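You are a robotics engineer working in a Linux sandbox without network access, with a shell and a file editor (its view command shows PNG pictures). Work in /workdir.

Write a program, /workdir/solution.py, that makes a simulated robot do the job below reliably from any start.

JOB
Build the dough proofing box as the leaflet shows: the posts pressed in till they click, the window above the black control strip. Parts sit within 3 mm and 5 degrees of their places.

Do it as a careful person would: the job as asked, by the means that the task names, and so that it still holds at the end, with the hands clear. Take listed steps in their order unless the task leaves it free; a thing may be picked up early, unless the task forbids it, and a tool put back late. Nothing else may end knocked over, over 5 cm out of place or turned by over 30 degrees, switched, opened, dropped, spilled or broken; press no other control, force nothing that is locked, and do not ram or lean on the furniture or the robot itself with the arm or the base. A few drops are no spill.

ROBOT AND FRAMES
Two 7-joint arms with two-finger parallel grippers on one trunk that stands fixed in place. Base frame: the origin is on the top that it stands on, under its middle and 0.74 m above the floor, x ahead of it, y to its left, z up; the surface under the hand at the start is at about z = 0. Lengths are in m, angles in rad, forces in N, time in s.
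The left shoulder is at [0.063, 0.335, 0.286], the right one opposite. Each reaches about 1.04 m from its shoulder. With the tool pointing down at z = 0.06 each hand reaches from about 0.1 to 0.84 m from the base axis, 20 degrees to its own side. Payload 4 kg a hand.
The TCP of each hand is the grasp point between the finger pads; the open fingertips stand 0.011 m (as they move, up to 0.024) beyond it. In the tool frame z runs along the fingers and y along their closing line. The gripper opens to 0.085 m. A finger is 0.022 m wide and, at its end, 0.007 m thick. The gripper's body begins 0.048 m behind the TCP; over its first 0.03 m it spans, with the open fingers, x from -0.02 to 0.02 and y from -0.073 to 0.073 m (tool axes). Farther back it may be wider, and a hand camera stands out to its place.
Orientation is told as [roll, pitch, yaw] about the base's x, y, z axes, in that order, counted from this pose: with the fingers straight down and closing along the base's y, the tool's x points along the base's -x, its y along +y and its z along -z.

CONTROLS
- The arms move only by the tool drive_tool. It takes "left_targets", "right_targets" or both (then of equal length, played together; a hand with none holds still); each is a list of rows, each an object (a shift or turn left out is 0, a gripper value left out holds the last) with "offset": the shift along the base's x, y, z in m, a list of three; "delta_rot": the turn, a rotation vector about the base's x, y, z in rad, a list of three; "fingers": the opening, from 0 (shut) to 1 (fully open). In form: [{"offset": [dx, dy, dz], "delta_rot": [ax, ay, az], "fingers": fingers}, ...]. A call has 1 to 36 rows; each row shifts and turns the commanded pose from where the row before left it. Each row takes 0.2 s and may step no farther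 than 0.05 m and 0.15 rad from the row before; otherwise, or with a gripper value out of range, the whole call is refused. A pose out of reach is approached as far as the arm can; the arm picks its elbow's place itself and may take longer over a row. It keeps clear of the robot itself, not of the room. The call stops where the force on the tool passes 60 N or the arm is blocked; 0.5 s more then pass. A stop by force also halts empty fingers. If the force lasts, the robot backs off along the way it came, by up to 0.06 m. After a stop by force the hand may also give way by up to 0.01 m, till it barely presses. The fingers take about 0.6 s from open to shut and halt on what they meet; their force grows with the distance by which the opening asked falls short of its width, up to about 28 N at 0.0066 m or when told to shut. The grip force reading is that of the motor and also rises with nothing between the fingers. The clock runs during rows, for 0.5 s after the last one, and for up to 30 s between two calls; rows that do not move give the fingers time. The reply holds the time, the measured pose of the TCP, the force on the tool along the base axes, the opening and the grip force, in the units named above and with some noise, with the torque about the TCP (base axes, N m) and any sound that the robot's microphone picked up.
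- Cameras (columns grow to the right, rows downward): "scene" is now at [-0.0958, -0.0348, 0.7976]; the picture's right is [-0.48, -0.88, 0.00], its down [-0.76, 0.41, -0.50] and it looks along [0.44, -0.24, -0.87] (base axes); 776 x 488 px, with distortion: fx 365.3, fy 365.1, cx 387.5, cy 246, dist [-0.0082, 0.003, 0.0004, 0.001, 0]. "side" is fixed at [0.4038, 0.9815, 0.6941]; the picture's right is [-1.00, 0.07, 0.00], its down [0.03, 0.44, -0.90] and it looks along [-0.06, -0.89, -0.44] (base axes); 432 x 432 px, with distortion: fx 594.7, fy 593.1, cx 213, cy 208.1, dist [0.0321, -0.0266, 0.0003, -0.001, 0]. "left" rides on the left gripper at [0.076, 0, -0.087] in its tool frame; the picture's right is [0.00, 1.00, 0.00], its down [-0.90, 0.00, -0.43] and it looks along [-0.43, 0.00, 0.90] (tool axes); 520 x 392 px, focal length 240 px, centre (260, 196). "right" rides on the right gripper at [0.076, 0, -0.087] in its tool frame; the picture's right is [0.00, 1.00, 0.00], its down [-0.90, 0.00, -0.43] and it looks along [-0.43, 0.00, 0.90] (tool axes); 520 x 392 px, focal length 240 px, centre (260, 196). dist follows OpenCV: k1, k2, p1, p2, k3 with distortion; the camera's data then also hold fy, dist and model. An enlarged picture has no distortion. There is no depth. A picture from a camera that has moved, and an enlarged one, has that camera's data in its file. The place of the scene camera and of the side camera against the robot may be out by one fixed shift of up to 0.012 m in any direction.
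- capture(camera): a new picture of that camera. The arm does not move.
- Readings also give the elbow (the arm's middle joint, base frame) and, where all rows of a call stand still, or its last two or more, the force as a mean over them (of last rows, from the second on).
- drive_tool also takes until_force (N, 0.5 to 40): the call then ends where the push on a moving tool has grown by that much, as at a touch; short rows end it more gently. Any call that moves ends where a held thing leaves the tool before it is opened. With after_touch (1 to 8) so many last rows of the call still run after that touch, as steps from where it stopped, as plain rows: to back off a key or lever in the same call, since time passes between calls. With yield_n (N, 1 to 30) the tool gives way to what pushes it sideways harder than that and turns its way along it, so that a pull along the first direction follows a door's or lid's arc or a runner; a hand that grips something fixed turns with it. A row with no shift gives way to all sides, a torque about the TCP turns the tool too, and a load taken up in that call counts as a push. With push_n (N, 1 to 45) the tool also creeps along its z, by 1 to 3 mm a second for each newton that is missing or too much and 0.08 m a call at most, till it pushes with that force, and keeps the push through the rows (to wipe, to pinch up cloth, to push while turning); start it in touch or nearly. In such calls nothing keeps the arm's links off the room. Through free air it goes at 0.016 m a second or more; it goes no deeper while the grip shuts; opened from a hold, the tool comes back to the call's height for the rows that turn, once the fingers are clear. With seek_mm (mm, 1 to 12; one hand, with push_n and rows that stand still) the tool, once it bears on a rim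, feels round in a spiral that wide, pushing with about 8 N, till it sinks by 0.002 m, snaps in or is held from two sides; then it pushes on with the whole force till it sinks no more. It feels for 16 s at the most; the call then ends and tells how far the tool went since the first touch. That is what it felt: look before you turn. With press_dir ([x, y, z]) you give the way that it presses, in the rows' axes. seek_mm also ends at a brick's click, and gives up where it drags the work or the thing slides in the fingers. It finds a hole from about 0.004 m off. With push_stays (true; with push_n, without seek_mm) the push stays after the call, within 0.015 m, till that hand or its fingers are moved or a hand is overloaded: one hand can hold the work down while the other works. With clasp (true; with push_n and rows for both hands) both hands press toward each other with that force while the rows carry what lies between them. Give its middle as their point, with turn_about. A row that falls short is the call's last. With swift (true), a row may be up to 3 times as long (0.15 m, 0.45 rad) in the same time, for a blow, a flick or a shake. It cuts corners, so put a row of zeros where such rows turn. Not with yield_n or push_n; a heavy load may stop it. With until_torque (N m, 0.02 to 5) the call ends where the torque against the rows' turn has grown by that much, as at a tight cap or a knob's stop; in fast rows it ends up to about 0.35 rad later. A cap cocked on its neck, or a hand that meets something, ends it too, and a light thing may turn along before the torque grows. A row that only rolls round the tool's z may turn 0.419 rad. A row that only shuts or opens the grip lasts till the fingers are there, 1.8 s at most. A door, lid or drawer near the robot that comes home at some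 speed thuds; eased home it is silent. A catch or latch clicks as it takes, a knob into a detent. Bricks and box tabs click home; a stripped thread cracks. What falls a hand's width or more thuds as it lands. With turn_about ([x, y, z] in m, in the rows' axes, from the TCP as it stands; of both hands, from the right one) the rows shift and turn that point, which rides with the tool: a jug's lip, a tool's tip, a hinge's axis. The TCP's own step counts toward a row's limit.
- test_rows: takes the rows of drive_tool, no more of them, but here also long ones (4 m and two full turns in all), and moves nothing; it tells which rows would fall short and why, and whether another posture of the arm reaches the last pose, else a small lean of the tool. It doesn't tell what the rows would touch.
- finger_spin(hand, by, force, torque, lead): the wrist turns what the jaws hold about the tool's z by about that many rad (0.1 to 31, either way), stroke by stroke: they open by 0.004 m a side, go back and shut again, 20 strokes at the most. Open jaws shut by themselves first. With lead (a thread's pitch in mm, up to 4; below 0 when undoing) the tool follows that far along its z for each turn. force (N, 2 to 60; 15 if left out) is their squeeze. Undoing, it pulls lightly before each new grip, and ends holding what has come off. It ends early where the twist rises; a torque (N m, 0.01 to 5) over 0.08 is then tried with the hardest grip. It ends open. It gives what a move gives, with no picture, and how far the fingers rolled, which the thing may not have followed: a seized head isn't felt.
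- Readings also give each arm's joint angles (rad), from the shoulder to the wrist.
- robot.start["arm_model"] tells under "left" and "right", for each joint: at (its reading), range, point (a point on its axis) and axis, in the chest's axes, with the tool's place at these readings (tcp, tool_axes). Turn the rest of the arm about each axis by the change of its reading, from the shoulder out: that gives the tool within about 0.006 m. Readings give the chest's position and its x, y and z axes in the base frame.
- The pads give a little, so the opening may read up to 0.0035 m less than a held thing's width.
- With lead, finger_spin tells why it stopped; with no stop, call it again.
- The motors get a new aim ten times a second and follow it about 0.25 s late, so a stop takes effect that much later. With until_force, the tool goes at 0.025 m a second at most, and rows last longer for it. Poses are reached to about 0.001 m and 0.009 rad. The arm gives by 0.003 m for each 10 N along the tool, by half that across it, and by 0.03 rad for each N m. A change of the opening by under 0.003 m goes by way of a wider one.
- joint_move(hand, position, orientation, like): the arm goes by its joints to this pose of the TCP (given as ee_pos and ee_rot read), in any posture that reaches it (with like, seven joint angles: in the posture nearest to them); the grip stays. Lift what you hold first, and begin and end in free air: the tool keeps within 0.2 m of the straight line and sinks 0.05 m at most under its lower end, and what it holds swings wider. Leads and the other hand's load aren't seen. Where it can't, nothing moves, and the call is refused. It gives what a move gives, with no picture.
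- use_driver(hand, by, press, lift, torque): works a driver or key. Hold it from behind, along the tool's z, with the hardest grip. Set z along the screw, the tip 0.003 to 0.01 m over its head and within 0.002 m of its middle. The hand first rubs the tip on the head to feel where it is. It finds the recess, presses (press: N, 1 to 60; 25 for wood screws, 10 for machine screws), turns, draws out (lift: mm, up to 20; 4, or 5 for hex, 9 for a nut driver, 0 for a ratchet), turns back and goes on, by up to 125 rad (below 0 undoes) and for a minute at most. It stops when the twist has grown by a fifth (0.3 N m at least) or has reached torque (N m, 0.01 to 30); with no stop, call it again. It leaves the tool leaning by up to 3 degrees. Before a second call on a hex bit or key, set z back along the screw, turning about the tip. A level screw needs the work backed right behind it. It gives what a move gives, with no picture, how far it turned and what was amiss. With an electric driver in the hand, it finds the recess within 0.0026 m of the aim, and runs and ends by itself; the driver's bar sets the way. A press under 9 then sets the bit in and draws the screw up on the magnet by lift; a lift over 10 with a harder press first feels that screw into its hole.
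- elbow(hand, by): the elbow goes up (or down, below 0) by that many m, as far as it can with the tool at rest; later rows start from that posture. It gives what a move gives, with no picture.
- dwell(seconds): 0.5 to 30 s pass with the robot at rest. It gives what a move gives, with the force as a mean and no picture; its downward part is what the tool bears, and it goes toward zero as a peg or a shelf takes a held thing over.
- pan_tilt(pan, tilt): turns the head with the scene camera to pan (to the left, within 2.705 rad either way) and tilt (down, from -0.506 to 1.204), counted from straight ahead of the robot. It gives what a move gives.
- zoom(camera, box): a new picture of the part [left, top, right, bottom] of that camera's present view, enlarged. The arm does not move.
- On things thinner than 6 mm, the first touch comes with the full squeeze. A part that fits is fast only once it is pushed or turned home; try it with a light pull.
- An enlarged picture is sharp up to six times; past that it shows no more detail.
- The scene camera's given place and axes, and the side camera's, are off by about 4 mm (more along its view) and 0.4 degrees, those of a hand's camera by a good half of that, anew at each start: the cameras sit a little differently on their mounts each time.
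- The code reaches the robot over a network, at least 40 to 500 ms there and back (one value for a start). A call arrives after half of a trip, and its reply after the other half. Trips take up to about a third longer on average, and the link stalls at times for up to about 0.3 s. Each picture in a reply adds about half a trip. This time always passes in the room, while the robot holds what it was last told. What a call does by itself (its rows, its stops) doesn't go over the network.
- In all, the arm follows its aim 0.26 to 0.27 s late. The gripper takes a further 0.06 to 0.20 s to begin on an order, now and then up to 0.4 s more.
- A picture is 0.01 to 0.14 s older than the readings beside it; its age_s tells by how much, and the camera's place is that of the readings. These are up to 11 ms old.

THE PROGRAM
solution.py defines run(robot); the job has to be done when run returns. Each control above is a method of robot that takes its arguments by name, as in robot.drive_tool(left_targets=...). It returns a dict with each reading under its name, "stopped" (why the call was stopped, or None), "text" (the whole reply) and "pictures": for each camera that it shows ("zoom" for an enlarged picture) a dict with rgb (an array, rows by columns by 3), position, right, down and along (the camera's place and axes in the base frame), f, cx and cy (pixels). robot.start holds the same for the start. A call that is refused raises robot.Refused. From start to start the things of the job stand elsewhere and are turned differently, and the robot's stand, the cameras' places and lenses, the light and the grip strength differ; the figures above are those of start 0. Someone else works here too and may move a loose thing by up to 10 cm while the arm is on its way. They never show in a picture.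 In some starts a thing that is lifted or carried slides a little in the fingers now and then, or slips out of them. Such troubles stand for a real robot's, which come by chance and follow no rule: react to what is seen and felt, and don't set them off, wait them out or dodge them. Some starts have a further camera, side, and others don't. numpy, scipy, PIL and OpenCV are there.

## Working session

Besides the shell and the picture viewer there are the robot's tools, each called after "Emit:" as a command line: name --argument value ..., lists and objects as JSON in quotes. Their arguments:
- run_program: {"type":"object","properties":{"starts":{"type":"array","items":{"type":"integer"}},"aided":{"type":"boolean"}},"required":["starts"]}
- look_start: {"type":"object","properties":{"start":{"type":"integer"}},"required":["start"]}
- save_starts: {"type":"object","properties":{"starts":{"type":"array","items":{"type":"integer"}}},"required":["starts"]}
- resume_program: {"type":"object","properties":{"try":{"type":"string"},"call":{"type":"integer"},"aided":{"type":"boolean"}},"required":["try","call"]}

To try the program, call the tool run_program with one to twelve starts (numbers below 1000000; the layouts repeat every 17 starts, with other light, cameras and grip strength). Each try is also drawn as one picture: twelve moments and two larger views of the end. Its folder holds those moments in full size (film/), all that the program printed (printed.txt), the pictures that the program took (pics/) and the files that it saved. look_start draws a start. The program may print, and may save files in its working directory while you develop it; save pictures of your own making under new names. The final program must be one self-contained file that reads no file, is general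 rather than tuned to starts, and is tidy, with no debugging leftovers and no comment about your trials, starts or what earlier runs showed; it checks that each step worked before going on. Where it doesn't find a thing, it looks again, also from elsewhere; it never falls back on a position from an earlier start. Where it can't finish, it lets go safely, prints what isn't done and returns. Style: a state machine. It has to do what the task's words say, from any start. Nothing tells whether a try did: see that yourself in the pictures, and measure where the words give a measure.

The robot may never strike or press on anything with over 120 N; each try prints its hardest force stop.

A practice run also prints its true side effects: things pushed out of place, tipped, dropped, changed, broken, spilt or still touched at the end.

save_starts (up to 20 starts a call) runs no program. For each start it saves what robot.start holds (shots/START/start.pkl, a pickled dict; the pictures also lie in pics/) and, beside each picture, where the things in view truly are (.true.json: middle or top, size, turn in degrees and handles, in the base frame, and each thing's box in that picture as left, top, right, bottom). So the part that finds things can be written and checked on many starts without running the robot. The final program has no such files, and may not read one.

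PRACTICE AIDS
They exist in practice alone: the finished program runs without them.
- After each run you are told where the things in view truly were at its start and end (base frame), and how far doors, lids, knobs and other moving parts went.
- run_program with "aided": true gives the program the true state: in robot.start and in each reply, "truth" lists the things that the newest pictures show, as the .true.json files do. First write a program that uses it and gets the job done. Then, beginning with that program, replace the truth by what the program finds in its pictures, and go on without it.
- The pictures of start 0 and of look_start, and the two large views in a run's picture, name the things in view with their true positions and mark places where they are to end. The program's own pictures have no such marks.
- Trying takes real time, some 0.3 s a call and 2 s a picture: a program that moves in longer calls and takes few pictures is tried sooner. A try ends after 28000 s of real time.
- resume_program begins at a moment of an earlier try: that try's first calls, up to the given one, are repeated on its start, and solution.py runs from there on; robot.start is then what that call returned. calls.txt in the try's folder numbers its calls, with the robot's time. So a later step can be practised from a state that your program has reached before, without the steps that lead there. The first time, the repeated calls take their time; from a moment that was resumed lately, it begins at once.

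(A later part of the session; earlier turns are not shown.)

```bash
cd /workdir; ls; ls src tmp runs; wc src/*; cat build.sh; cat src/1_geometry.py src/2_vision.py
```

```text
build.sh
pics
runs
shots
solution.py
src
start0
tmp
runs:
002_start0
004_start1
005_start5
006_start5
008_start3
008_start5
008_start8
009_start15
009_start3
009_start5
009_start9
010_start15
010_start3
010_start5
010_start9
011_start0
011_start1
011_start10
011_start12
011_start2
011_start3
011_start4
011_start5
011_start6
011_start7
011_start8
011_start9
012_start34
012_start35
012_start36
012_start38
012_start40
012_start41
012_start43
012_start44
012_start45
012_start46
012_start47
012_start48
013_start34
013_start36
013_start38
013_start43
013_start44
013_start49
013_start50
013_start52
013_start53
013_start54
013_start55
013_start56
014_start53
015_start55
016_start52
017_start52
018_start52
019_start52
020_start52
021_start52

src:
1_geometry.py
2_vision.py
3_things.py
4_arm.py
5_world.py
6_builder.py
debug.py

tmp:
a.png
b.png
ba.py
common.py
d13.py
dim.py
dls.py
e1.py
e2.py
e3.py
ed.py
fake.py
holds.py
kin.py
lay.py
lg.sh
lib.py
m0.png
m1.png
m2.png
mm.py
mont.py
o1.txt
o2.txt
pk.py
pl.sh
pm.py
rect.py
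s0.png
s1.png
s10.png
s11.png
s12.png
s13.png
s14.png
s15.png
s16.png
s17.png
s18.png
s19.png
s2.png
s20.png
s21.png
s22.png
s23.png
s24.png
s25.png
s26.png
s27.png
s28.png
s29.png
s3.png
s30.png
s31.png
s32.png
s33.png
s4.png
s5.png
s6.png
s7.png
s8.png
s9.png
t.py
top.py
tsurvey.py
v.py
vis.py
x1.py
x2.py
xc.py
  132   687  4771 src/1_geometry.py
  252  1497 12552 src/2_vision.py
  263  1597 12262 src/3_things.py
  302  1764 15359 src/4_arm.py
  190  1191 10106 src/5_world.py
  441  2263 22356 src/6_builder.py
  116   896  7612 src/debug.py
 1696  9895 85018 total
#!/bin/bash
# build.sh [clean | extra.py [state.pk]]
cd /workdir; cat src/[1-9]_*.py > solution.py
if [ "$1" != clean ]; then cat src/debug.py >> solution.py
  for a in "$@"; do case $a in *.py) cat $a >> solution.py;; *.pk) echo "RESUME = '$(base64 -w0 $a)'" >> solution.py;; esac; done
fi
python3 -c "import solution" && wc -l solution.py
"""Builds the dough proofing box in the leaflet's order.

Pan, rack, four posts, back panel, two side panels, window, lid. A state machine
(class Builder) takes each part through find, grip, carry, align, seat, release
and check. Poses are 4x4 matrices. A part's frame has its origin under its middle
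and x along its long side; a hand's frame has x toward its camera and z up its wrist.
"""
import contextlib
import itertools
from collections import namedtuple
from dataclasses import dataclass

import cv2
import numpy as np
from scipy.optimize import least_squares
from scipy.spatial.transform import Rotation

# ---------------------------------------------------------------- geometry


def wrap(angle, period=2 * np.pi):
    return (angle + period / 2) % period - period / 2


def unit(vectors):
    return vectors / np.maximum(np.linalg.norm(vectors, axis=-1, keepdims=True), 1e-12)


def frame(x=0.0, y=0.0, z=0.0, yaw=0.0, pitch=0.0, roll=0.0):
    """The pose, or array of poses, with this place and heading, then tilted by the rotation vector (roll, pitch, 0)."""
    x, y, z, yaw, pitch, roll = np.broadcast_arrays(x, y, z, yaw, pitch, roll)
    half = np.hypot(pitch, roll) / 2
    a, b, w = roll * np.sinc(half / np.pi) / 2, pitch * np.sinc(half / np.pi) / 2, np.cos(half)
    first, second = np.array([1 - 2 * b * b, 2 * a * b, 2 * w * b]), np.array([2 * a * b, 1 - 2 * a * a, -2 * w * a])
    cos, sin, zero = np.cos(yaw), np.sin(yaw), np.zeros(x.shape)
    rows = [[*(cos * first - sin * second), x], [*(sin * first + cos * second), y],
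            [-2 * w * b, 2 * w * a, 2 * w * w - 1, z], [zero, zero, zero, zero + 1]]
    return np.moveaxis(np.array(rows, float), (0, 1), (-2, -1))


def station(pose):
    """The inverse of frame: x, y, z, yaw, pitch and roll of a pose or of an array of poses."""
    scale = 1 / np.maximum(np.sinc(tilt(pose) / np.pi), 1e-9)
    yaw = np.arctan2(pose[..., 1, 0] - pose[..., 0, 1], pose[..., 0, 0] + pose[..., 1, 1])
    return np.stack([*np.moveaxis(pose[..., :3, 3], -1, 0), yaw, -pose[..., 2, 0] * scale, pose[..., 2, 1] * scale], -1)


def posed(stations):
    return frame(*np.moveaxis(stations, -1, 0))


def tilt(pose):
    """The angle between a pose's z axis and the vertical."""
    return np.arccos(np.clip(pose[..., 2, 2], -1, 1))


def rigid(shift, turn=(0, 0, 0)):
    """The pose with this shift and rotation vector."""
    pose = np.eye(4)
    pose[:3, :3] = cv2.Rodrigues(np.array(turn, float))[0]
    pose[:3, 3] = shift
    return pose


def inverse(pose):
    return np.linalg.inv(pose)


def apply(pose, points):
    """The points as moved by a pose; by an array of poses, one set of points for each."""
    shift = pose[:3, 3] if pose.ndim == 2 else pose[..., None, :3, 3]
    return np.asarray(points) @ pose[..., :3, :3].swapaxes(-1, -2) + shift


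def raised(pose, height):
    return frame(z=height) @ pose


def gap(pose, other):
    """The distance between two poses and the angle between them."""
    turn = Rotation.from_matrix(pose[:3, :3] @ other[:3, :3].T).magnitude()
    return np.linalg.norm(pose[:3, 3] - other[:3, 3]), turn


def grid(*axes):
    """Every combination of the values given for each column."""
    columns = np.meshgrid(*[np.atleast_1d(axis) for axis in axes], indexing="ij")
    return np.stack(columns, -1).reshape(-1, len(axes)).astype(float)


def spread(half, count):
    return np.linspace(-half, half, count)


def both(value):
    return [-value, value]


Box = namedtuple("Box", "pose half rounding", defaults=[0.0])


def block(pose, size, pad=0.0):
    """The box of this size that stands on the pose's origin."""
    return Box(pose @ frame(z=size[2] / 2), np.array(size) / 2 + pad)


def padded(box, pad):
    return Box(box.pose, box.half + pad, box.rounding + pad)


def shell(box, spacing):
    """Points over the faces of a box."""
    points = grid(*[spread(half, 2 + int(2 * half / spacing)) for half in box.half])
    return apply(box.pose, points[(np.abs(points) > box.half - 1e-9).any(1)])


def beads(boxes, spacing):
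    """Balls of no radius over the faces of the boxes."""
    return np.pad(np.concatenate([shell(box, spacing) for box in boxes] or [np.zeros((0, 3))]), ((0, 0), (0, 1)))


def distance(box, points):
    """How far the points are outside a box; negative inside it."""
    excess = np.abs(apply(inverse(box.pose), points)) - box.half + box.rounding
    return np.linalg.norm(np.maximum(excess, 0), axis=-1) + np.minimum(excess.max(-1), 0) - box.rounding


def room_left(boxes, balls, poses):
    """How near the balls (x, y, z, radius) come to the boxes when they ride on each of the poses."""
    centres = apply(poses, balls[:, :3])
    return np.min([(distance(box, centres) - balls[:, 3]).min(-1) for box in boxes], 0)


# ---------------------------------------------------------------- pictures

# Colour weights. On log colours they give contrasts that shade and exposure leave alone.
COOL = (-1, 0, 1)
WARM = (1, 0, -1)
GREEN = (-1, 1, 0)
YELLOW = (0, 1, -1)
LIGHT = (0, 1, 0)
BLUE = (0, 0, 1)

# One feature of a thing: its inner points exceed its outer points by `contrast` in `tint`.
# Where several points are stacked in one's place, the lowest value among them counts.
Cue = namedtuple("Cue", "tint contrast inner outer")
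# Points on a thing's edges, with the direction along each edge, its outward side, the radius
# of its rounding and the tint in which the inside exceeds the outside (zero: any change).
Edges = namedtuple("Edges", "point along outward radius tint")


class View:
    """A picture, its camera, and a mask of the places in it that are hidden."""

    def __init__(self, shot, mount):
        self.rgb = np.asarray(shot["rgb"], np.float32)
        self.focal = float(shot["f"])
        self.centre = np.array([shot["cx"], shot["cy"]], float)
        if shot.get("dist") is not None:
            ideal = np.array([[self.focal, 0, shot["cx"]], [0, self.focal, shot["cy"]], [0, 0, 1]])
            lens = ideal.copy()
            lens[1, 1] = shot["fy"]
            self.rgb = cv2.undistort(self.rgb, lens, np.array(shot["dist"], float), None, ideal)
        axes = np.array([shot["right"], shot["down"], shot["along"]], float).T
        self.nominal = rigid(shot["position"], Rotation.from_matrix(axes).as_rotvec())
        self.hidden = np.zeros(self.rgb.shape[:2], np.uint8)
        self.calibrated = bool(mount.any())
        self.remount(mount)

    def remount(self, mount):
        """Corrects the camera's pose by a shift and a turn in its own axes."""
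        pose = self.nominal @ rigid(mount[:3], mount[3:])
        self.eye, self.to_camera = pose[:3, 3], inverse(pose)

    def project(self, points):
        local = apply(self.to_camera, points)
        return local[..., :2] / np.maximum(local[..., 2:], 1e-3) * self.focal + self.centre

    def scale(self, points):
        """Pixels per metre at the points."""
        return self.focal / np.maximum(apply(self.to_camera, points)[..., 2], 1e-3)

    def hide(self, boxes):
        for box in boxes:
            points = shell(box, 0.02)
            points = points[apply(self.to_camera, points)[:, 2] > 0.005]
            if len(points) > 2:
                pixels = np.clip(self.project(points), -30000, 30000).astype(np.int32)
                cv2.fillConvexPoly(self.hidden, cv2.convexHull(pixels), 1)
        return self

    def without(self, boxes):
        """A copy in which the boxes are hidden too."""
        other = View.__new__(View)
        other.__dict__.update(self.__dict__, hidden=self.hidden.copy())
        return other.hide(boxes)

    def layer(self, tint, blur):
        """The log-colour picture in one tint, not a number where hidden."""
        image = np.log(self.rgb + 8) @ np.array(tint, np.float32)
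        image = cv2.GaussianBlur(image, (0, 0), max(blur, 0.5))
        image[self.hidden > 0] = np.nan
        return image


def sample(image, pixels):
    """The image at the pixels, not a number outside it."""
    flat = (pixels.reshape(-1, 2) - 0.5).astype(np.float32)
    rows = np.concatenate([flat, np.zeros((-len(flat) % 1024, 2), np.float32)]).reshape(-1, 1024, 2)
    values = cv2.remap(image, np.clip(rows, -9, 9999), None, cv2.INTER_LINEAR, borderValue=(np.nan,) * 3)
    return values.reshape(-1, *image.shape[2:])[:len(flat)].reshape(pixels.shape[:-1] + image.shape[2:])


def match(view, cues, layers, places, unseen, stride=1):
    """How well the cues fit, from below 0 to 1, at each place (x, y, z, yaw)."""
    turn, shift = view.to_camera[:3, :3].astype(np.float32), view.to_camera[:3, 3].astype(np.float32)
    places = places.astype(np.float32)
    origin = (places[:, :3] @ turn.T + shift)[:, None]
    cos, sin = np.cos(places[:, 3:]), np.sin(places[:, 3:])
    axes = np.stack([cos * turn[:, 0] + sin * turn[:, 1], cos * turn[:, 1] - sin * turn[:, 0],
                     np.broadcast_to(turn[:, 2], (len(places), 3))], 1)

    def look_up(image, points):
        points = points[::stride].astype(np.float32)
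        local = origin + points.reshape(-1, 3) @ axes
        pixels = local[..., :2] * (view.focal / np.maximum(local[..., 2:], 1e-3)) + view.centre.astype(np.float32)
        return sample(image, pixels).reshape(len(places), len(points), -1).min(-1)

    scores = []
    for cue in cues:
        image = layers[cue.tint]
        step = (look_up(image, cue.inner) - look_up(image, cue.outer)) / cue.contrast
        scores.append(np.where(np.isnan(step), unseen, np.clip(step, -0.5, 1)).mean(1))
    return (np.mean(scores, 0) + np.min(scores, 0)) / 2


def search(view, model, places, step, turn, unseen=0.3, rounds=2):
    """The best pose and its score, among the places (x, y, z, yaw) and close around the best of them.

    model(margin) gives the cues with their points that far from the thing's edges.
    step and turn tell how far the places lie apart.
    """
    scale = np.median(view.scale(places[::1 + len(places) // 500, :3]))
    for remaining in range(rounds, -1, -1):
        cues = model(max(step, 1.5 / scale))
        layers = {tint: view.layer(tint, 0.35 * step * scale) for tint in {cue.tint for cue in cues}}
        if len(places) > 5000:
            rough = np.concatenate([match(view, cues, layers, part, unseen, stride=5)
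                                    for part in np.array_split(places, 1 + len(places) // 20000)])
            places = places[np.argsort(-rough)[:4000]]
        scores = match(view, cues, layers, places, unseen)
        if not remaining:
            break
        step, turn = step / 2, turn / 2
        nearby = grid(spread(2 * step, 5), spread(2 * step, 5), 0, spread(2 * turn, 5))
        places = (places[np.argsort(-scores)[:16], None] + nearby).reshape(-1, 4)
    return frame(*places[np.argmax(scores)]), float(scores.max())


def stacked(points, shifts):
    return points[:, None] + np.array(shifts, float)


def outline(half_x, half_y, heights, margin, count=7):
    """Pairs of points just inside and just outside a block that spans these heights."""
    def ring(offset):
        return stacked(np.concatenate([grid(spread(0.8 * half_x, count), both(half_y + offset), 0),
                                       grid(both(half_x + offset), spread(0.75 * half_y, count - 2), 0)]),
                       grid(0, 0, heights))
    return ring(-margin), ring(margin)


def edge(start, end, outward, tint=(0, 0, 0), radius=0.0, spacing=0.005):
    start, end = np.array(start, float), np.array(end, float)
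    count = max(2, int(np.linalg.norm(end - start) / spacing))
    points = start + np.outer((np.arange(count) + 0.5) / count, end - start)
    return Edges(points, *[np.tile(np.array(value, float), (count, 1))
                           for value in (unit(end - start), outward, [radius], tint)])


def silhouette(low, high, eye, tint, trim=0.002, radius=0.0, spacing=0.005, keep=lambda outward: True):
    """The edges that outline the box from low to high, as the eye sees it."""
    bounds = np.array([low, high], float)
    facing = np.array([eye < bounds[0], eye > bounds[1]])
    edges = []
    for axis, first, second in itertools.product(range(3), (0, 1), (0, 1)):
        across = [(axis + 1) % 3, (axis + 2) % 3]
        outward = np.zeros(3)
        outward[across] = 2 * first - 1, 2 * second - 1
        if facing[first, across[0]] != facing[second, across[1]] and keep(outward):
            ends = bounds + np.outer([trim, -trim], np.eye(3)[axis])
            ends[:, across] = bounds[[first, second], across] - radius * outward[across]
            if ends[1, axis] > ends[0, axis]:
                edges.append(edge(*ends, outward, tint, radius, spacing))
    return edges


def moved(model, offset):
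    """The edge model of a part that lies at this offset."""
    turn = offset[:3, :3].T
    return lambda eye: [line._replace(point=apply(offset, line.point), along=line.along @ turn, outward=line.outward @ turn)
                        for line in model(apply(inverse(offset), eye))]


def joined(*models):
    return lambda eye: [line for model in models for line in model(eye)]


def screened(points, eye, boxes):
    """Which of the points the boxes screen from the eye."""
    hit = np.zeros(len(points), bool)
    for box in boxes:
        start, end = apply(inverse(box.pose), points), apply(inverse(box.pose), eye)
        bounds = (np.array([-box.half, box.half])[:, None] - start) / (end - start + 1e-12)
        hit |= np.maximum(bounds.min(0).max(1), 0) < np.minimum(bounds.max(0).min(1), 1)
    return hit


def trace(view, model, pose, reach, screens):
    """Finds a thing's edges within reach of where its pose puts them.

    Gives the edge points in the thing's frame, the pixels found for them, the edges' normals
    in the picture, and how many points were in view.
    """
    eye = apply(inverse(pose), view.eye)
    edges = Edges(*map(np.concatenate, zip(*model(eye))))
    side = unit(np.cross(edges.along, edges.point - eye))
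    side *= np.sign((side * edges.outward).sum(1, keepdims=True))
    local = edges.point + edges.radius * side
    points = apply(pose, local)
    pixels = view.project(points)
    along = unit(view.project(apply(pose, local + 1e-4 * edges.along)) - pixels)
    normal = along[:, ::-1] * [1, -1]
    normal *= np.sign((normal * (view.project(apply(pose, local + 1e-4 * side)) - pixels)).sum(1, keepdims=True))

    span = np.clip(reach * view.scale(points), 2, 40)[:, None]
    offsets = np.arange(-np.ceil(span.max()) - 2, np.ceil(span.max()) + 2.1, 0.5)
    probes = (pixels[:, None, None] + offsets[:, None] * normal[:, None, None]
              + spread(2.5, 5)[:, None, None] * along[:, None, None])
    profile = sample(np.where(view.hidden[..., None] > 0, np.float32(np.nan), view.rgb), probes).mean(1)
    change, offsets = profile[:, :-4] - profile[:, 4:], offsets[2:-2]
    level = (profile[:, :-4] + profile[:, 4:]).mean(-1) / 2 + 40
    strength = np.where(edges.tint.any(1, keepdims=True), (change * edges.tint[:, None]).sum(-1),
                        np.linalg.norm(change, axis=-1) / 1.7)
    visible = ~np.isnan(strength[:, np.abs(offsets) <= 2]).any(1) & ~screened(points, view.eye, screens)
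    strength, level = np.nan_to_num(strength), np.nan_to_num(level, nan=1)
    peaks = (strength >= np.roll(strength, 1, 1)) & (strength >= np.roll(strength, -1, 1)) & (np.abs(offsets) <= span)
    merit = np.where(peaks, np.minimum(strength / level, 0.4), 0) * (1 - 0.6 * (offsets / span) ** 2)
    best = merit.argmax(1)
    rows = np.arange(len(best))
    weight = np.maximum(strength - 0.5 * strength[rows, best, None], 0) * (np.abs(offsets - offsets[best, None]) <= 2)
    found = pixels + normal * ((weight @ offsets) / np.maximum(weight.sum(1), 1e-6))[:, None]
    good = visible & (merit[rows, best] > 0.035)
    return local[good], found[good], normal[good], int(visible.sum())


Fit = namedtuple("Fit", "pose values support count")
POINTS_ALIKE = 6    # neighbouring edge points share their errors, so about this many count as one


def fit(views, model, pose_of, prior, reaches, screens=()):
    """Adjusts the values that pose_of(values, view) turns into a pose till the model's edges lie on the pictures'.

    prior tells how far each value is expected to be from zero. support is the share
    of the edge points in view that were met; count is their number.
    """
    prior = np.array(prior, float)
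    values = np.zeros(len(prior))
    for reach in reaches:
        traces = [trace(view, model, pose_of(values, view), reach, screens) for view in views]
        scales = [view.scale(apply(pose_of(values, view), local)) for view, (local, *_) in zip(views, traces)]

        def misses(trial):
            return np.concatenate([((view.project(apply(pose_of(trial, view), local)) - found) * normal).sum(1) / scale
                                   for view, (local, found, normal, _), scale in zip(views, traces, scales)])

        def cost(trial):
            error = misses(trial) / (reach / 4)
            return np.concatenate([np.sign(error) * np.sqrt(np.log1p(error ** 2) / POINTS_ALIKE), trial / prior])

        values = least_squares(cost, values, x_scale=prior, max_nfev=20).x
    count = int((np.abs(misses(values)) < reaches[-1] / 2).sum())
    return Fit(pose_of(values, views[0]), values, count / max(1, sum(t[3] for t in traces)), count)
```

```bash
cd /workdir; cat src/3_things.py src/4_arm.py
```

```text
# ---------------------------------------------------------------- the things, and how they look

BASE_SIZE = (0.2242, 0.1742, 0.039)
BASE_TOP = 0.034
SOCKET_X, SOCKET_Y, SOCKET_HALF, SOCKET_FLOOR = 0.095, 0.070, 0.0103, 0.014
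STRIP_HALF, STRIP_Y = 0.0745, -0.0795
POST_SIZE, POST_CORE = (0.0197, 0.0197, 0.135), 0.0043
POST_TOP = SOCKET_FLOOR + POST_SIZE[2]
PANEL_HEIGHT, PANEL_THICKNESS, LONG_PANEL, SHORT_PANEL = 0.1145, 0.004, 0.179, 0.129
PAN_SIZE, PAN_ROUNDING = (0.095, 0.056, 0.016), 0.009
RACK_SIZE = (0.152, 0.106, 0.030)
SLATS, SLAT_HALF, SLAT_FOOT = (-0.047, -0.0157, 0.0157, 0.047), 0.006, 0.021
LID_SIZE = (0.223, 0.173, 0.038)
LID_PLUG, LID_TOP = 0.008, 0.0108
POST_STAND_SIZE = (0.21, 0.0593, 0.026)
PANEL_STAND_SIZE = (0.14, 0.164, 0.03)
SLOT_FLOOR, RIB_SIZE = 0.008, (0.104, 0.018, 0.03)
POST_SLOTS = (-0.0825, -0.0275, 0.0275, 0.0825)
PANEL_SLOTS = (-0.063, -0.021, 0.021, 0.063)
LEAFLET_WIDTH, LEAFLET_LENGTH, LEAFLET_SLOPE = 0.42, 0.3, 1.085
TABLE_DEPTH = 0.8
SIDES = np.array([(1, 0, 0), (-1, 0, 0), (0, 1, 0), (0, -1, 0)])


def table_cues(margin):
    """The table's right, back and front edges, counted from its back right corner."""
    right = grid(np.linspace(-0.76, -0.04, 20), 0, 0)
    back = grid(0, np.linspace(0.04, 1.3, 25), 0)
    front = back - [TABLE_DEPTH, 0, 0]
    return [Cue(WARM, 0.2, points + np.multiply(inward, margin), points - np.multiply(inward, margin))
            for points, inward in ((right, (0, 1, 0)), (back, (-1, 0, 0)), (front, (1, 0, 0)))]


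def leaflet_board(pose):
    """The frame of a leaflet's sloping board: x across it, y up it."""
    return pose @ rigid((0, 0, 0), (LEAFLET_SLOPE, 0, 0))


def leaflet_cues(margin):
    board = leaflet_board(np.eye(4))

    def foot(offset):
        return apply(board, grid(spread(0.19, 12), -offset, 0))

    def sides(offset, low, high):
        return apply(board, grid(both(LEAFLET_WIDTH / 2 + offset), np.linspace(low, high, 6), 0))

    def head(offset):
        return apply(board, grid(spread(0.19, 8), LEAFLET_LENGTH + offset, 0))

    return [Cue(COOL, 0.35, foot(-margin), foot(margin)),
            Cue(BLUE, 0.4, sides(-margin, 0.015, 0.13), sides(margin, 0.015, 0.13)),
            Cue(BLUE, 0.15, np.concatenate([sides(-margin, 0.15, 0.28), head(-margin)]),
                np.concatenate([sides(margin, 0.15, 0.28), head(margin)]))]


def base_cues(margin):
    sockets = grid(both(SOCKET_X), both(SOCKET_Y), BASE_TOP)
    beside = np.concatenate([sockets * [1, 0.6, 1], sockets * [0.65, 1, 1]])
    return [Cue(COOL, 0.35, *outline(BASE_SIZE[0] / 2, BASE_SIZE[1] / 2, (0, BASE_TOP), margin)),
            Cue(LIGHT, 0.35, beside, np.tile(sockets, (2, 1)))]


def corner_cues(margin):
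    """The four posts on the base, and the rack between them."""
    posts = grid(both(SOCKET_X), both(SOCKET_Y), np.linspace(0.06, POST_TOP, 5))
    slats = grid(spread(0.05, 5), SLATS[1:3], BASE_TOP + RACK_SIZE[2])
    return [Cue(GREEN, 0.15, posts, stacked(posts, grid(spread(0.025, 3), spread(0.025, 3), 0))),
            Cue(GREEN, 0.15, posts, np.tile(slats, (2, 1)))]


def strip_cues(margin):
    strip = grid(spread(0.06, 9), (STRIP_Y - BASE_SIZE[1] / 2) / 2, BASE_TOP)
    return [Cue(LIGHT, 1.0, strip * [1, -1, 1], strip)]


def lid_cues(margin):
    around = grid(both(0.035), both(0.035), LID_TOP)
    knob = grid(both(0.005), both(0.005), LID_SIZE[2] - 0.004)
    return [Cue(COOL, 0.35, *outline(LID_SIZE[0] / 2, LID_SIZE[1] / 2, LID_TOP, margin)),
            Cue(GREEN, 0.25, knob, around)]


def pan_cues(margin):
    inner, outer = outline(PAN_SIZE[0] / 2, PAN_SIZE[1] / 2, (0.004, PAN_SIZE[2]), margin)
    return [Cue(COOL, 0.35, inner[side], outer[side]) for side in (slice(0, 14, 2), slice(1, 14, 2), slice(14, 24))]


def rack_cues(margin):
    along, top = spread(0.05, 5), RACK_SIZE[2]
    slats = grid(along, SLATS, top)
    ends = grid(both(1), SLATS, 1)
    half = RACK_SIZE[0] / 2
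    return [Cue(LIGHT, 0.35, slats, slats + [0, 0.0157, 0]), Cue(LIGHT, 0.35, slats, slats - [0, 0.0157, 0]),
            Cue(LIGHT, 0.35, ends * [half - margin, 1, top], stacked(ends * [half + margin, 1, top], grid(0, 0, (0, -top)))),
            Cue(YELLOW, 0.06, slats, slats * [1, 0, 0] + np.sign(slats) * [0, 0.09, 0])]


def post_stand_cues(slots):
    """The stand with posts in these slots."""
    def model(margin):
        posts = grid(slots, 0, np.linspace(0.04, 0.135, 6))
        half = np.array(POST_STAND_SIZE) / 2
        return [Cue(GREEN, 0.35, posts, stacked(posts, [(0.0275, 0, 0), (-0.0275, 0, 0), (0, 0.03, 0), (0, -0.03, 0)])),
                Cue(LIGHT, 0.25, *outline(half[0], half[1], POST_STAND_SIZE[2], margin))]
    return model


def panel_stand_cues(panels):
    """The stand with white panels, given as (slot, length), in it."""
    def model(margin):
        top = SLOT_FLOOR + PANEL_HEIGHT
        cues = [Cue(LIGHT, 0.15, *outline(PANEL_STAND_SIZE[0] / 2, PANEL_STAND_SIZE[1] / 2, SLOT_FLOOR, margin))]
        for slot, length in panels:
            rim = grid(spread(length / 2 - margin, 8), slot, top)
            face = grid(both(length / 2 - margin), slot, np.linspace(0.07, top - 0.005, 3))
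            cues.append(Cue(BLUE, 0.15, np.concatenate([rim, rim, face]),
                            np.concatenate([rim + [0, 0.013, 0], rim - [0, 0.013, 0],
                                            face + np.sign(face) * [2 * margin, 0, 0]])))
        return cues
    return model


def upper(outward):
    return outward[2] > 0


def top_edges(size, tint, trim=0.004, radius=0.0):
    """The upper edges that outline a block of this size."""
    high = np.array(size) * [0.5, 0.5, 1]
    return lambda eye: silhouette(high * [-1, -1, 0], high, eye, tint, trim, radius, keep=upper)


def base_edges(eye):
    """The base's upper outline, the black strip's inner edge and the near rims of the sockets."""
    high = np.array([BASE_SIZE[0] / 2, BASE_SIZE[1] / 2, BASE_TOP])
    edges = silhouette(high * [-1, -1, 0], high, eye, BLUE, 0.006, 0.003, keep=lambda out: out[2] > 0 and out[1] >= 0)
    edges.append(edge((-0.07, STRIP_Y, BASE_TOP), (0.07, STRIP_Y, BASE_TOP), (0, -1, 0), LIGHT))
    for socket in grid(both(SOCKET_X), both(SOCKET_Y), BASE_TOP):
        for side in SIDES:
            if (eye - socket) @ side > SOCKET_HALF:
                middle, along = socket + SOCKET_HALF * side, 0.008 * np.cross(side, (0, 0, 1))
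                edges.append(edge(middle - along, middle + along, -side, LIGHT, spacing=0.003))
    return edges


def rack_edges(eye):
    half, top = RACK_SIZE[0] / 2, RACK_SIZE[2]
    return [line for y in SLATS
            for line in silhouette((-half, y - SLAT_HALF, SLAT_FOOT), (half, y + SLAT_HALF, top), eye,
                                   (0.7, 0.5, -1.2), spacing=0.0027, keep=lambda out: out[2] > 0 or out[1] == 0)]


def post_edges(eye, buried=0.0):
    """A post's sides, the corner blocks and the core at its top, and its foot unless that is buried."""
    half, top, tint = POST_SIZE[0] / 2, POST_SIZE[2], (-1, 0, 0)
    edges = silhouette((-half, -half, buried), (half, half, top), eye, tint, spacing=0.004, keep=lambda out: out[2] == 0)
    for side in SIDES:
        along, up = np.cross(side, (0, 0, 1)), np.array([0, 0, top])
        spans = [(half * side + up, *span) for span in ((-0.009, -0.0055), (0.0055, 0.009)) if eye @ side < half]
        spans += [(POST_CORE * side + up, -0.003, 0.003)] * bool(eye @ side < -0.02)
        spans += [(0.0094 * side, -0.008, 0.008)] * bool(eye @ side > 0.02 and not buried)
        edges += [edge(middle + first * along, middle + last * along, side, tint, spacing=0.001) for middle, first, last in spans]
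    return edges


def pan_edges(eye):
    """The pan's rounded rim: its outer edge, or its inner one where the eye sees the wall from outside."""
    straight = np.array([*(np.array(PAN_SIZE[:2]) / 2 - PAN_ROUNDING), 0])
    edges = []
    for angle in np.radians(np.arange(0, 360, 30)):
        side, along = np.round(frame(yaw=angle)[:3, :2].T, 6)
        middle = straight * np.sign(side) + PAN_ROUNDING * side + [0, 0, PAN_SIZE[2] - 0.0003]
        inner = (eye - middle) @ side > 0
        middle -= 0.0012 * inner * side
        reach = along * (0.002 if along[:2].all() else np.abs(along) @ straight)
        edges.append(edge(middle - reach, middle + reach, side, (0, -inner.astype(int), 0), spacing=0.003))
    return edges


def lid_edges(eye):
    high = np.array([LID_SIZE[0] / 2, LID_SIZE[1] / 2, LID_TOP])
    return silhouette((-high[0], -high[1], LID_PLUG), high, eye, BLUE, 0.004)


def panel_edges(length):
    """A panel's outline and the two ends of its top."""
    high = np.array([length / 2, PANEL_THICKNESS / 2, PANEL_HEIGHT])
    ends = [edge(high * [side, -0.3, 1], high * [side, 0.3, 1], (side, 0, 0), spacing=0.0001) for side in both(1)]
    return lambda eye: ends + silhouette(high * [-1, -1, 0], high, eye, (0, 0, 0), trim=0.005, spacing=0.003)


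@dataclass(frozen=True, eq=False)
class Kind:
    """How a kind of part is gripped and seated. Heights are those of the part's foot."""
    size: tuple
    edges: object
    grip_height: float          # of the TCP above the foot
    width: float                # opening that holds it
    gape: float                 # opening that passes over it
    headings: int               # evenly spaced turns of the hand that can grip it
    symmetry: int               # evenly spaced turns at which it fits its seat
    offsets: tuple              # where along it the fingers may grip
    look_height: float          # how far above the grip the hand stands to see it whole
    entry: float                # height over the table at which it starts to enter its seat
    slack: float                # how far above its seat a touch may stop it once it has entered
    push: float                 # the force that takes it over the lead-in of its seat

    @property
    def turns(self):
        return np.arange(self.symmetry) * 2 * np.pi / self.symmetry


PAN = Kind(PAN_SIZE, pan_edges, 0.022, 0.056, 0.078, 2, 2, (0, -0.02, 0.02), 0.12, 0.039, 0.012, 4)
RACK = Kind(RACK_SIZE, rack_edges, 0.039, 0.0435, 0.050, 2, 2, (0, -0.02, 0.02), 0.15, 0.039, 0.008, 4)
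POST = Kind(POST_SIZE, post_edges, 0.125, 0.02, 0.04, 4, 4, (0,), 0.12, BASE_TOP, 0.013, 9)
LONG, SHORT = (Kind((length, PANEL_THICKNESS, PANEL_HEIGHT), panel_edges(length), 0.106, PANEL_THICKNESS, 0.032,
                    2, 2, (0, -0.015, 0.015), 0.13, POST_TOP, 0.02, 6) for length in (LONG_PANEL, SHORT_PANEL))
LID = Kind(LID_SIZE, lid_edges, 0.040, 0.029, 0.064, 12, 2, (0,), 0.2, POST_TOP, 0.004, 5)
PANELS = (LONG, SHORT)
LID_SEAT = POST_TOP - LID_PLUG


@dataclass(eq=False)
class Part:
    """A part lies at `offset` in the frame of its `holder`: itself, a stand, the base or a hand."""
    name: str
    kind: Kind
    seats: list
    holder: str
    offset: np.ndarray
    tries: int = 0

    def __post_init__(self):
        self.home = (self.holder, self.offset)


def solid(kind, pose):
    """The boxes that closely enclose a part."""
    sizes = [(*LID_SIZE[:2], LID_TOP), (LID.width, LID.width, LID_SIZE[2])] if kind is LID else [kind.size]
    return [block(pose, size) for size in sizes]


def parts_in_order():
    """The parts in the order of the leaflet's steps, each with the seats that suit it in the base's frame."""
    def loose(name, kind, height):
        return Part(name, kind, [frame(z=height)], name, np.eye(4))

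    def panel(name, kind, slot, *seats):
        return Part(name, kind, [frame(x, y, BASE_TOP, yaw) for x, y, yaw in seats],
                    "panel stand", frame(0, PANEL_SLOTS[slot], SLOT_FLOOR))

    sockets = list(frame(*grid(both(SOCKET_X), both(SOCKET_Y), SOCKET_FLOOR).T))
    sides = [(x, 0, np.pi / 2) for x in both(SOCKET_X)]
    return [loose("pan", PAN, BASE_TOP), loose("rack", RACK, BASE_TOP),
            *[Part(f"post {number}", POST, sockets, "post stand", frame(x, 0, SLOT_FLOOR))
              for number, x in enumerate(POST_SLOTS[::-1], 1)],
            panel("back panel", LONG, 3, (0, SOCKET_Y, 0)),
            panel("side panel 1", SHORT, 2, *sides), panel("side panel 2", SHORT, 1, *sides),
            panel("window", LONG, 0, (0, -SOCKET_Y, 0)),
            loose("lid", LID, LID_SEAT)]


# ---------------------------------------------------------------- the robot's shape

TOOL_TO_HAND = np.diag([1.0, -1.0, -1.0])
FULL_OPENING = 0.085
CAMERA = np.array([0.0757, 0, 0.087])
MAST = [Box(frame(0.02, 0, 0.05), np.array([0.07, 0.045, 0.06])),
        Box(frame(-0.06, 0, 0.45, 0, -0.15), np.array([0.05, 0.035, 0.4]))]


def rod(start, end, radius):
    """The rounded box around the line from start to end."""
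    z = unit(end - start)
    x = unit(np.cross(z, np.eye(3)[np.argmin(np.abs(z))]))
    pose = np.eye(4)
    pose[:3] = np.column_stack([x, np.cross(z, x), z, (start + end) / 2])
    return Box(pose, np.array([radius, radius, np.linalg.norm(end - start) / 2 + radius]), radius)


def hand_boxes(pose, opening):
    """The gripper's fingers, links and palm, and its camera last."""
    boxes = []
    for side in both(1):
        pad = side * (opening / 2 + 0.005)
        boxes.append(Box(pose @ frame(0, pad, 0.002), np.array([0.012, 0.006, 0.026])))
        boxes.append(Box(pose @ frame(0, pad + side * 0.008, 0.03), np.array([0.021, 0.012, 0.022])))
        boxes.append(Box(pose @ frame(0, side * (opening / 4 + 0.036), 0.055), np.array([0.021, 0.022, 0.028])))
    boxes.append(Box(pose @ frame(0, 0, 0.1), np.array([0.033, 0.045, 0.042])))
    boxes.append(Box(pose @ frame(0.07, 0, 0.12), np.array([0.04, 0.045, 0.05])))
    return boxes


class Chain:
    """An arm's kinematics, for many sets of joint angles at once."""

    def __init__(self, model, chest):
        self.rest = np.array(model["at"])
        self.range = np.array(model["range"])
        self.axes = unit(np.array(model["axis"]) @ chest[:3, :3].T)
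        self.points = apply(chest, model["point"])
        self.hand = np.eye(4)
        self.hand[:3, :3] = Rotation.from_matrix(np.array(model["tool_axes"]).T).as_matrix() @ TOOL_TO_HAND
        self.hand[:3, 3] = model["tcp"]
        self.hand = chest @ self.hand
        self.cross = np.cross(np.eye(3), self.axes[:, None])

    def forward(self, angles):
        """The hand's poses, and a point and the axis of each joint."""
        pose = np.tile(np.eye(4), (len(angles), 1, 1))
        points, axes = [], []
        for change, point, axis, cross in zip((angles - self.rest).T[:, :, None, None], self.points, self.axes, self.cross):
            points.append(pose[:, :3, :3] @ point + pose[:, :3, 3])
            axes.append(pose[:, :3, :3] @ axis)
            joint = np.tile(np.eye(4), (len(angles), 1, 1))
            joint[:, :3, :3] += np.sin(change) * cross + (1 - np.cos(change)) * (cross @ cross)
            joint[:, :3, 3] = point - joint[:, :3, :3] @ point
            pose = pose @ joint
        return pose @ self.hand, np.stack(points, 1), np.stack(axes, 1)

    def follow(self, angles, paths, swivel=True):
        """Follows paths of stations with the least joint motion, as the arm's own control does.

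        Gives the joint angles and the joints' points along each path, and its worst miss.
        """
        targets = posed(paths)
        angles = np.broadcast_to(angles, (len(paths), 7))
        hand, points, axes = self.forward(angles)
        trail, worst = [], np.zeros(len(paths))

        def error(target):
            turn = np.cross(hand[:, :3, :3], target[:, :3, :3], axis=1).sum(2) / 2
            return np.concatenate([target[:, :3, 3] - hand[:, :3, 3], turn], 1)

        for target in np.moveaxis(targets, 1, 0):
            for _ in range(2):
                jacobian = np.concatenate([np.cross(axes, hand[:, None, :3, 3] - points), axes], 2)
                jacobian[:, 2] *= swivel
                normal = jacobian.transpose(0, 2, 1) @ jacobian + 1e-4 * np.eye(6)
                change = (jacobian @ np.linalg.solve(normal, error(target)[..., None]))[..., 0]
                angles = np.clip(angles + np.clip(change, -0.5, 0.5), *self.range.T)
                hand, points, axes = self.forward(angles)
            worst = np.maximum(worst, np.linalg.norm(error(target) * [1, 1, 1, 0.2, 0.2, 0.2], axis=1))
            trail.append((angles, points))
        return *(np.stack(values, 1) for values in zip(*trail)), worst

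    def upright(self, stations):
        """The joint angles that reach each station with the elbow straight up and the wrist least twisted."""
        azimuth = np.arctan2(*(stations[:, :2] - self.points[0, :2]).T[::-1])
        angles = np.tile([0, 0.3, 0, 1.7, 0, np.pi - 2, 0], (len(stations), 1))
        angles[:, 0] = azimuth * np.sign(self.axes[0, 2])
        start, end = station(self.forward(angles)[0]), stations.copy()
        end[:, 3] = start[:, 3] + wrap(end[:, 3] - start[:, 3])
        return self.follow(angles, between(start, end, 12), swivel=False)[0][:, -1]

    def strain(self, angles):
        """A cost that grows as joints near their limits along each path."""
        low = (angles - self.range[:, 0]) / [0.5, 0.3, 0.5, 0.55, 0.5, 0.3, 0.5]
        high = (self.range[:, 1] - angles) / [0.5, 0.3, 0.5, 0.17, 0.5, 0.3, 0.5]
        room = np.minimum(low, high).min(1)
        return np.where(room.min(1) < 0.15, np.inf, 5 * (np.maximum(1 - room, 0) ** 2).sum(1))

    def boxes(self, angles):
        """The column, upper arm, forearm and wrist."""
        hand, points, _ = (value[0] for value in self.forward(np.array([angles])))
        ends = [points[0] * [1, 1, 0], points[1], points[3], points[5], apply(hand, [0, 0, 0.17])]
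        return [rod(start, end, 0.05) for start, end in zip(ends, ends[1:])]


# Balls (x, y, z, radius) that enclose a hand, in its frame: behind the fingers, and roughly as a whole.
PALM_BALLS = np.array([(0, 0, 0.072, 0.024), (0, 0, 0.1, 0.045), (0.085, 0, 0.1, 0.03), (0, 0, 0.165, 0.047),
                       (0.05, -0.022, 0.155, 0.028), (0.05, 0.022, 0.155, 0.028), (0, 0, 0.24, 0.048)])
HAND_BALLS = np.concatenate([grid(0, both(0.035), -0.003, 0.018), grid(0, both(0.047), 0.05, 0.028), PALM_BALLS[1:]])


def finger_length(opening):
    """How far the fingertips stand beyond the TCP."""
    return 0.024 - 0.013 * (opening / FULL_OPENING) ** 2


def hand_balls(opening):
    """Balls that closely enclose a hand whose fingers stand this far apart."""
    pad, tip = opening / 2, -finger_length(opening)
    return np.concatenate([grid(spread(0.0075, 3), both(pad + 0.0037), (tip + 0.0037, tip + 0.011), 0.0037),
                           grid(both(0.005), both(pad + 0.007), (tip + 0.02, tip + 0.032), 0.007),
                           grid(both(0.008), both(pad + 0.013), tip + 0.05, 0.013),
                           grid(0, both(pad / 2 + 0.031), 0.06, 0.022), PALM_BALLS])


ROW_STEP, ROW_TURN, MOST_ROWS = 0.044, 0.14, 36
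LIFTS = (0, 0.025, 0.05, 0.09, 0.13, 0.17, 0.22)


class Trouble(Exception):
    """A step can't be carried out."""


def rows_needed(start, end):
    """How many full rows lie between two stations."""
    change = end - start
    turn = np.abs(change[..., 3]) + np.linalg.norm(change[..., 4:], axis=-1)
    return np.maximum(np.linalg.norm(change[..., :3], axis=-1) / ROW_STEP, turn / ROW_TURN)


def between(start, end, count):
    """Evenly spaced stations after each start, up to its end."""
    return start[..., None, :] + (end - start)[..., None, :] * np.linspace(0, 1, count + 1)[1:, None]


def eased(leg, pace):
    """Stations along a leg, one a row, that speed up from its start and slow down to its end."""
    marks = np.concatenate([[0], np.cumsum(rows_needed(leg[:-1], leg[1:]))]) / pace
    count = int(np.ceil(marks[-1] + 2)) if marks[-1] > 0.6 else 1
    speed = np.minimum(np.minimum(np.arange(1, count + 1), np.arange(count, 0, -1)) / 3, 1)
    return np.column_stack([np.interp(np.cumsum(speed) / speed.sum() * marks[-1], marks, column) for column in leg.T])


class Link:
    """The robot's controls, its latest readings and the sounds it has heard."""

    def __init__(self, robot):
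        self.robot, self.readings, self.sounds = robot, robot.start, ""

    def call(self, control, **arguments):
        try:
            reply = getattr(self.robot, control)(**arguments)
        except self.robot.Refused as refusal:
            raise Trouble(f"{control} was refused: {refusal}") from refusal
        if "left_ee_pos" in reply:
            self.readings = reply
        self.sounds += f" {reply.get('heard', '')}"
        return reply


class Arm:
    """One arm: its readings, the cost of its postures and its moves. A station is (x, y, z, yaw, pitch, roll)."""

    def __init__(self, link, side):
        self.link, self.side = link, side
        self.outward = 1 if side == "left" else -1
        chest = np.eye(4)
        chest[:3] = np.column_stack([*link.readings["chest axes"], link.readings["chest position"]])
        self.chain = Chain(link.readings["arm_model"][side], chest)
        self.shoulder = self.chain.points[0, :2]

    def reading(self, name):
        return self.link.readings[f"{self.side}_{name}"]

    @property
    def pose(self):
        return rigid(self.reading("ee_pos"), Rotation.from_euler("xyz", self.reading("ee_rot")).as_rotvec()) @ frame(yaw=np.pi)

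    @property
    def angles(self):
        return np.array(self.reading("joint angles"))

    def links(self):
        return self.chain.boxes(self.angles)

    def gripper(self):
        return hand_boxes(self.pose, self.reading("opening"))

    def body(self):
        """The arm and its hand, with the margin that the robot keeps between its arms."""
        return [padded(box, 0.017) for box in self.links() + self.gripper()[-4:]]

    def clearance(self, paths, joints, boxes, load=HAND_BALLS[:0]):
        """How close the arm, and the balls of its load, come to the boxes along each path."""
        balls = np.concatenate([HAND_BALLS, load])
        elbow, wrist = joints[:, :, 3:4], joints[:, :, 5:6]
        forearm = elbow + (wrist - elbow) * np.linspace(0, 1, 4)[:, None]
        centres = np.concatenate([apply(posed(paths), balls[:, :3]), forearm], 2).reshape(len(paths), -1, 3)
        radii = np.tile(np.concatenate([balls[:, 3], [0.06, 0.05, 0.05, 0.055]]), paths.shape[1])
        return np.min([(distance(box, centres) - radii).min(1) for box in boxes], 0)

    def rate(self, stations, boxes, rise):
        """The cost of coming down on each station from that far above; infinite where the arm can't."""
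        high = stations + [0, 0, rise, 0, 0, 0]
        paths = np.concatenate([high[:, None], between(high, stations, 4)], 1)
        angles, joints, miss = self.chain.follow(self.chain.upright(high), paths)
        room = self.clearance(paths, joints, boxes)
        cost = self.chain.strain(angles) + 6 * np.maximum(1 - room / 0.04, 0) ** 2 + 0.1 * angles[:, -1, 6] ** 2
        return np.where((miss > 0.003) | (room < 0), np.inf, cost)

    def relax(self, boxes):
        """Brings an elbow that has drifted to the side back up, if the joints' way there is clear."""
        goal = self.chain.upright(station(self.pose)[None])
        hands, joints, _ = self.chain.forward(between(self.angles, goal[0], 8))
        drifted = abs(self.angles[2]) > 0.45 and np.isfinite(self.chain.strain(goal[None])[0])
        if drifted and self.clearance(station(hands)[None], joints[None], boxes)[0] > 0.02:
            with contextlib.suppress(Trouble):
                self.link.call("joint_move", hand=self.side, position=self.reading("ee_pos"),
                               orientation=self.reading("ee_rot"), like=goal[0].tolist())

    def route(self, goal, fixed, loose, load, lowest):
        """Three legs to the goal: up, round the shoulder and down, clear of the fixed and over the loose boxes."""
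        ends = np.array([station(self.pose), goal])
        radial = ends[:, :2] - self.shoulder
        polar = np.column_stack([np.linalg.norm(radial, axis=1), np.arctan2(radial[:, 1], radial[:, 0]), ends[:, 2:]])
        turn = wrap(goal[3] - ends[0, 3])
        hump = np.sin(np.linspace(0, np.pi, 21))
        best = (np.inf, None)
        for bulges in ((0,), (-0.24, -0.16, -0.08, 0.08, 0.16)):
            options = grid((turn, turn - np.copysign(2 * np.pi, turn)), lowest + np.array(LIFTS), bulges)
            tops = np.tile(polar, (len(options), 1, 1))
            tops[:, :, 2] = np.maximum(tops[:, :, 2], options[:, 1:2])
            tops[:, 1, 3] = ends[0, 3] + options[:, 0]
            sweep = np.concatenate([tops[:, :1], between(tops[:, 0], tops[:, 1], 20)], 1)
            radius, azimuth = sweep[..., 0] + options[:, 2:] * hump, sweep[..., 1]
            sweep[..., :2] = self.shoulder + radius[..., None] * np.stack([np.cos(azimuth), np.sin(azimuth)], -1)
            last = sweep[:, -1].copy()
            last[:, 2] = goal[2]
            paths = np.concatenate([between(ends[0], sweep[:, 0], 4), sweep[:, 1:], between(sweep[:, -1], last, 4)], 1)
            angles, joints, miss = self.chain.follow(self.angles, paths)
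            level = slice(3, 24)
            room = np.minimum(self.clearance(paths, joints, fixed),
                              self.clearance(paths[:, level], joints[:, level], fixed + loose, load))
            penalty = 40 * np.maximum(1 - room / 0.03, 0) ** 2 + 2 * np.minimum(self.chain.strain(angles), 20)
            penalty += 8 * np.maximum(np.abs(angles[:, -1, 2]) - 0.8, 0)
            cost = np.where((miss > 0.01) | (room < -0.01), np.inf,
                            penalty + 2 * angles[:, -1, 6] ** 2 + rows_needed(paths[:, :-1], paths[:, 1:]).sum(1))
            index = np.argmin(cost)
            if cost[index] < best[0]:
                best = (cost[index], [sweep[index, :1], sweep[index, 1:], last[index, None]])
                if penalty[index] < 2:
                    break
        if best[1] is None:
            raise Trouble(f"the {self.side} arm has no clear way")
        return best[1]

    def drive(self, legs, pace=1.0, fingers=None, **options):
        """Moves along legs of stations, counted from the measured pose. Gives why it stopped, or None."""
        poses, last = [self.pose], station(self.pose)
        for leg in legs:
            leg = np.vstack([last, leg])
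            leg[:, 3] = np.unwrap(leg[:, 3])
            if rows_needed(leg[:-1], leg[1:]).sum() > 0.02 or len(legs) == 1:
                poses += list(posed(eased(leg, pace)))
                last = leg[-1]
        rows = [{"offset": (new[:3, 3] - old[:3, 3]).tolist(),
                 "delta_rot": Rotation.from_matrix(new[:3, :3] @ old[:3, :3].T).as_rotvec().tolist()}
                for old, new in zip(poses, poses[1:] + poses[-1:])]
        if fingers is not None:
            rows[0]["fingers"] = min(fingers / FULL_OPENING, 1.0)
        for first in range(0, len(rows), MOST_ROWS):
            reply = self.link.call("drive_tool", **{f"{self.side}_targets": rows[first:first + MOST_ROWS]}, **options)
            if reply["stopped"]:
                return reply["stopped"]
        return None

    def move(self, pose, **options):
        return self.drive([station(pose)], **options)

    def settle(self, pose):
        """Takes out what the play in the joints has left between the hand and this pose."""
        for _ in range(3):
            shift, turn = gap(self.pose, pose)
            if (shift < 0.0004 and turn < 0.003) or self.move(pose):
                break

    def set_fingers(self, opening):
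        self.link.call("drive_tool", **{f"{self.side}_targets": [{"fingers": min(opening / FULL_OPENING, 1.0)}]})
```

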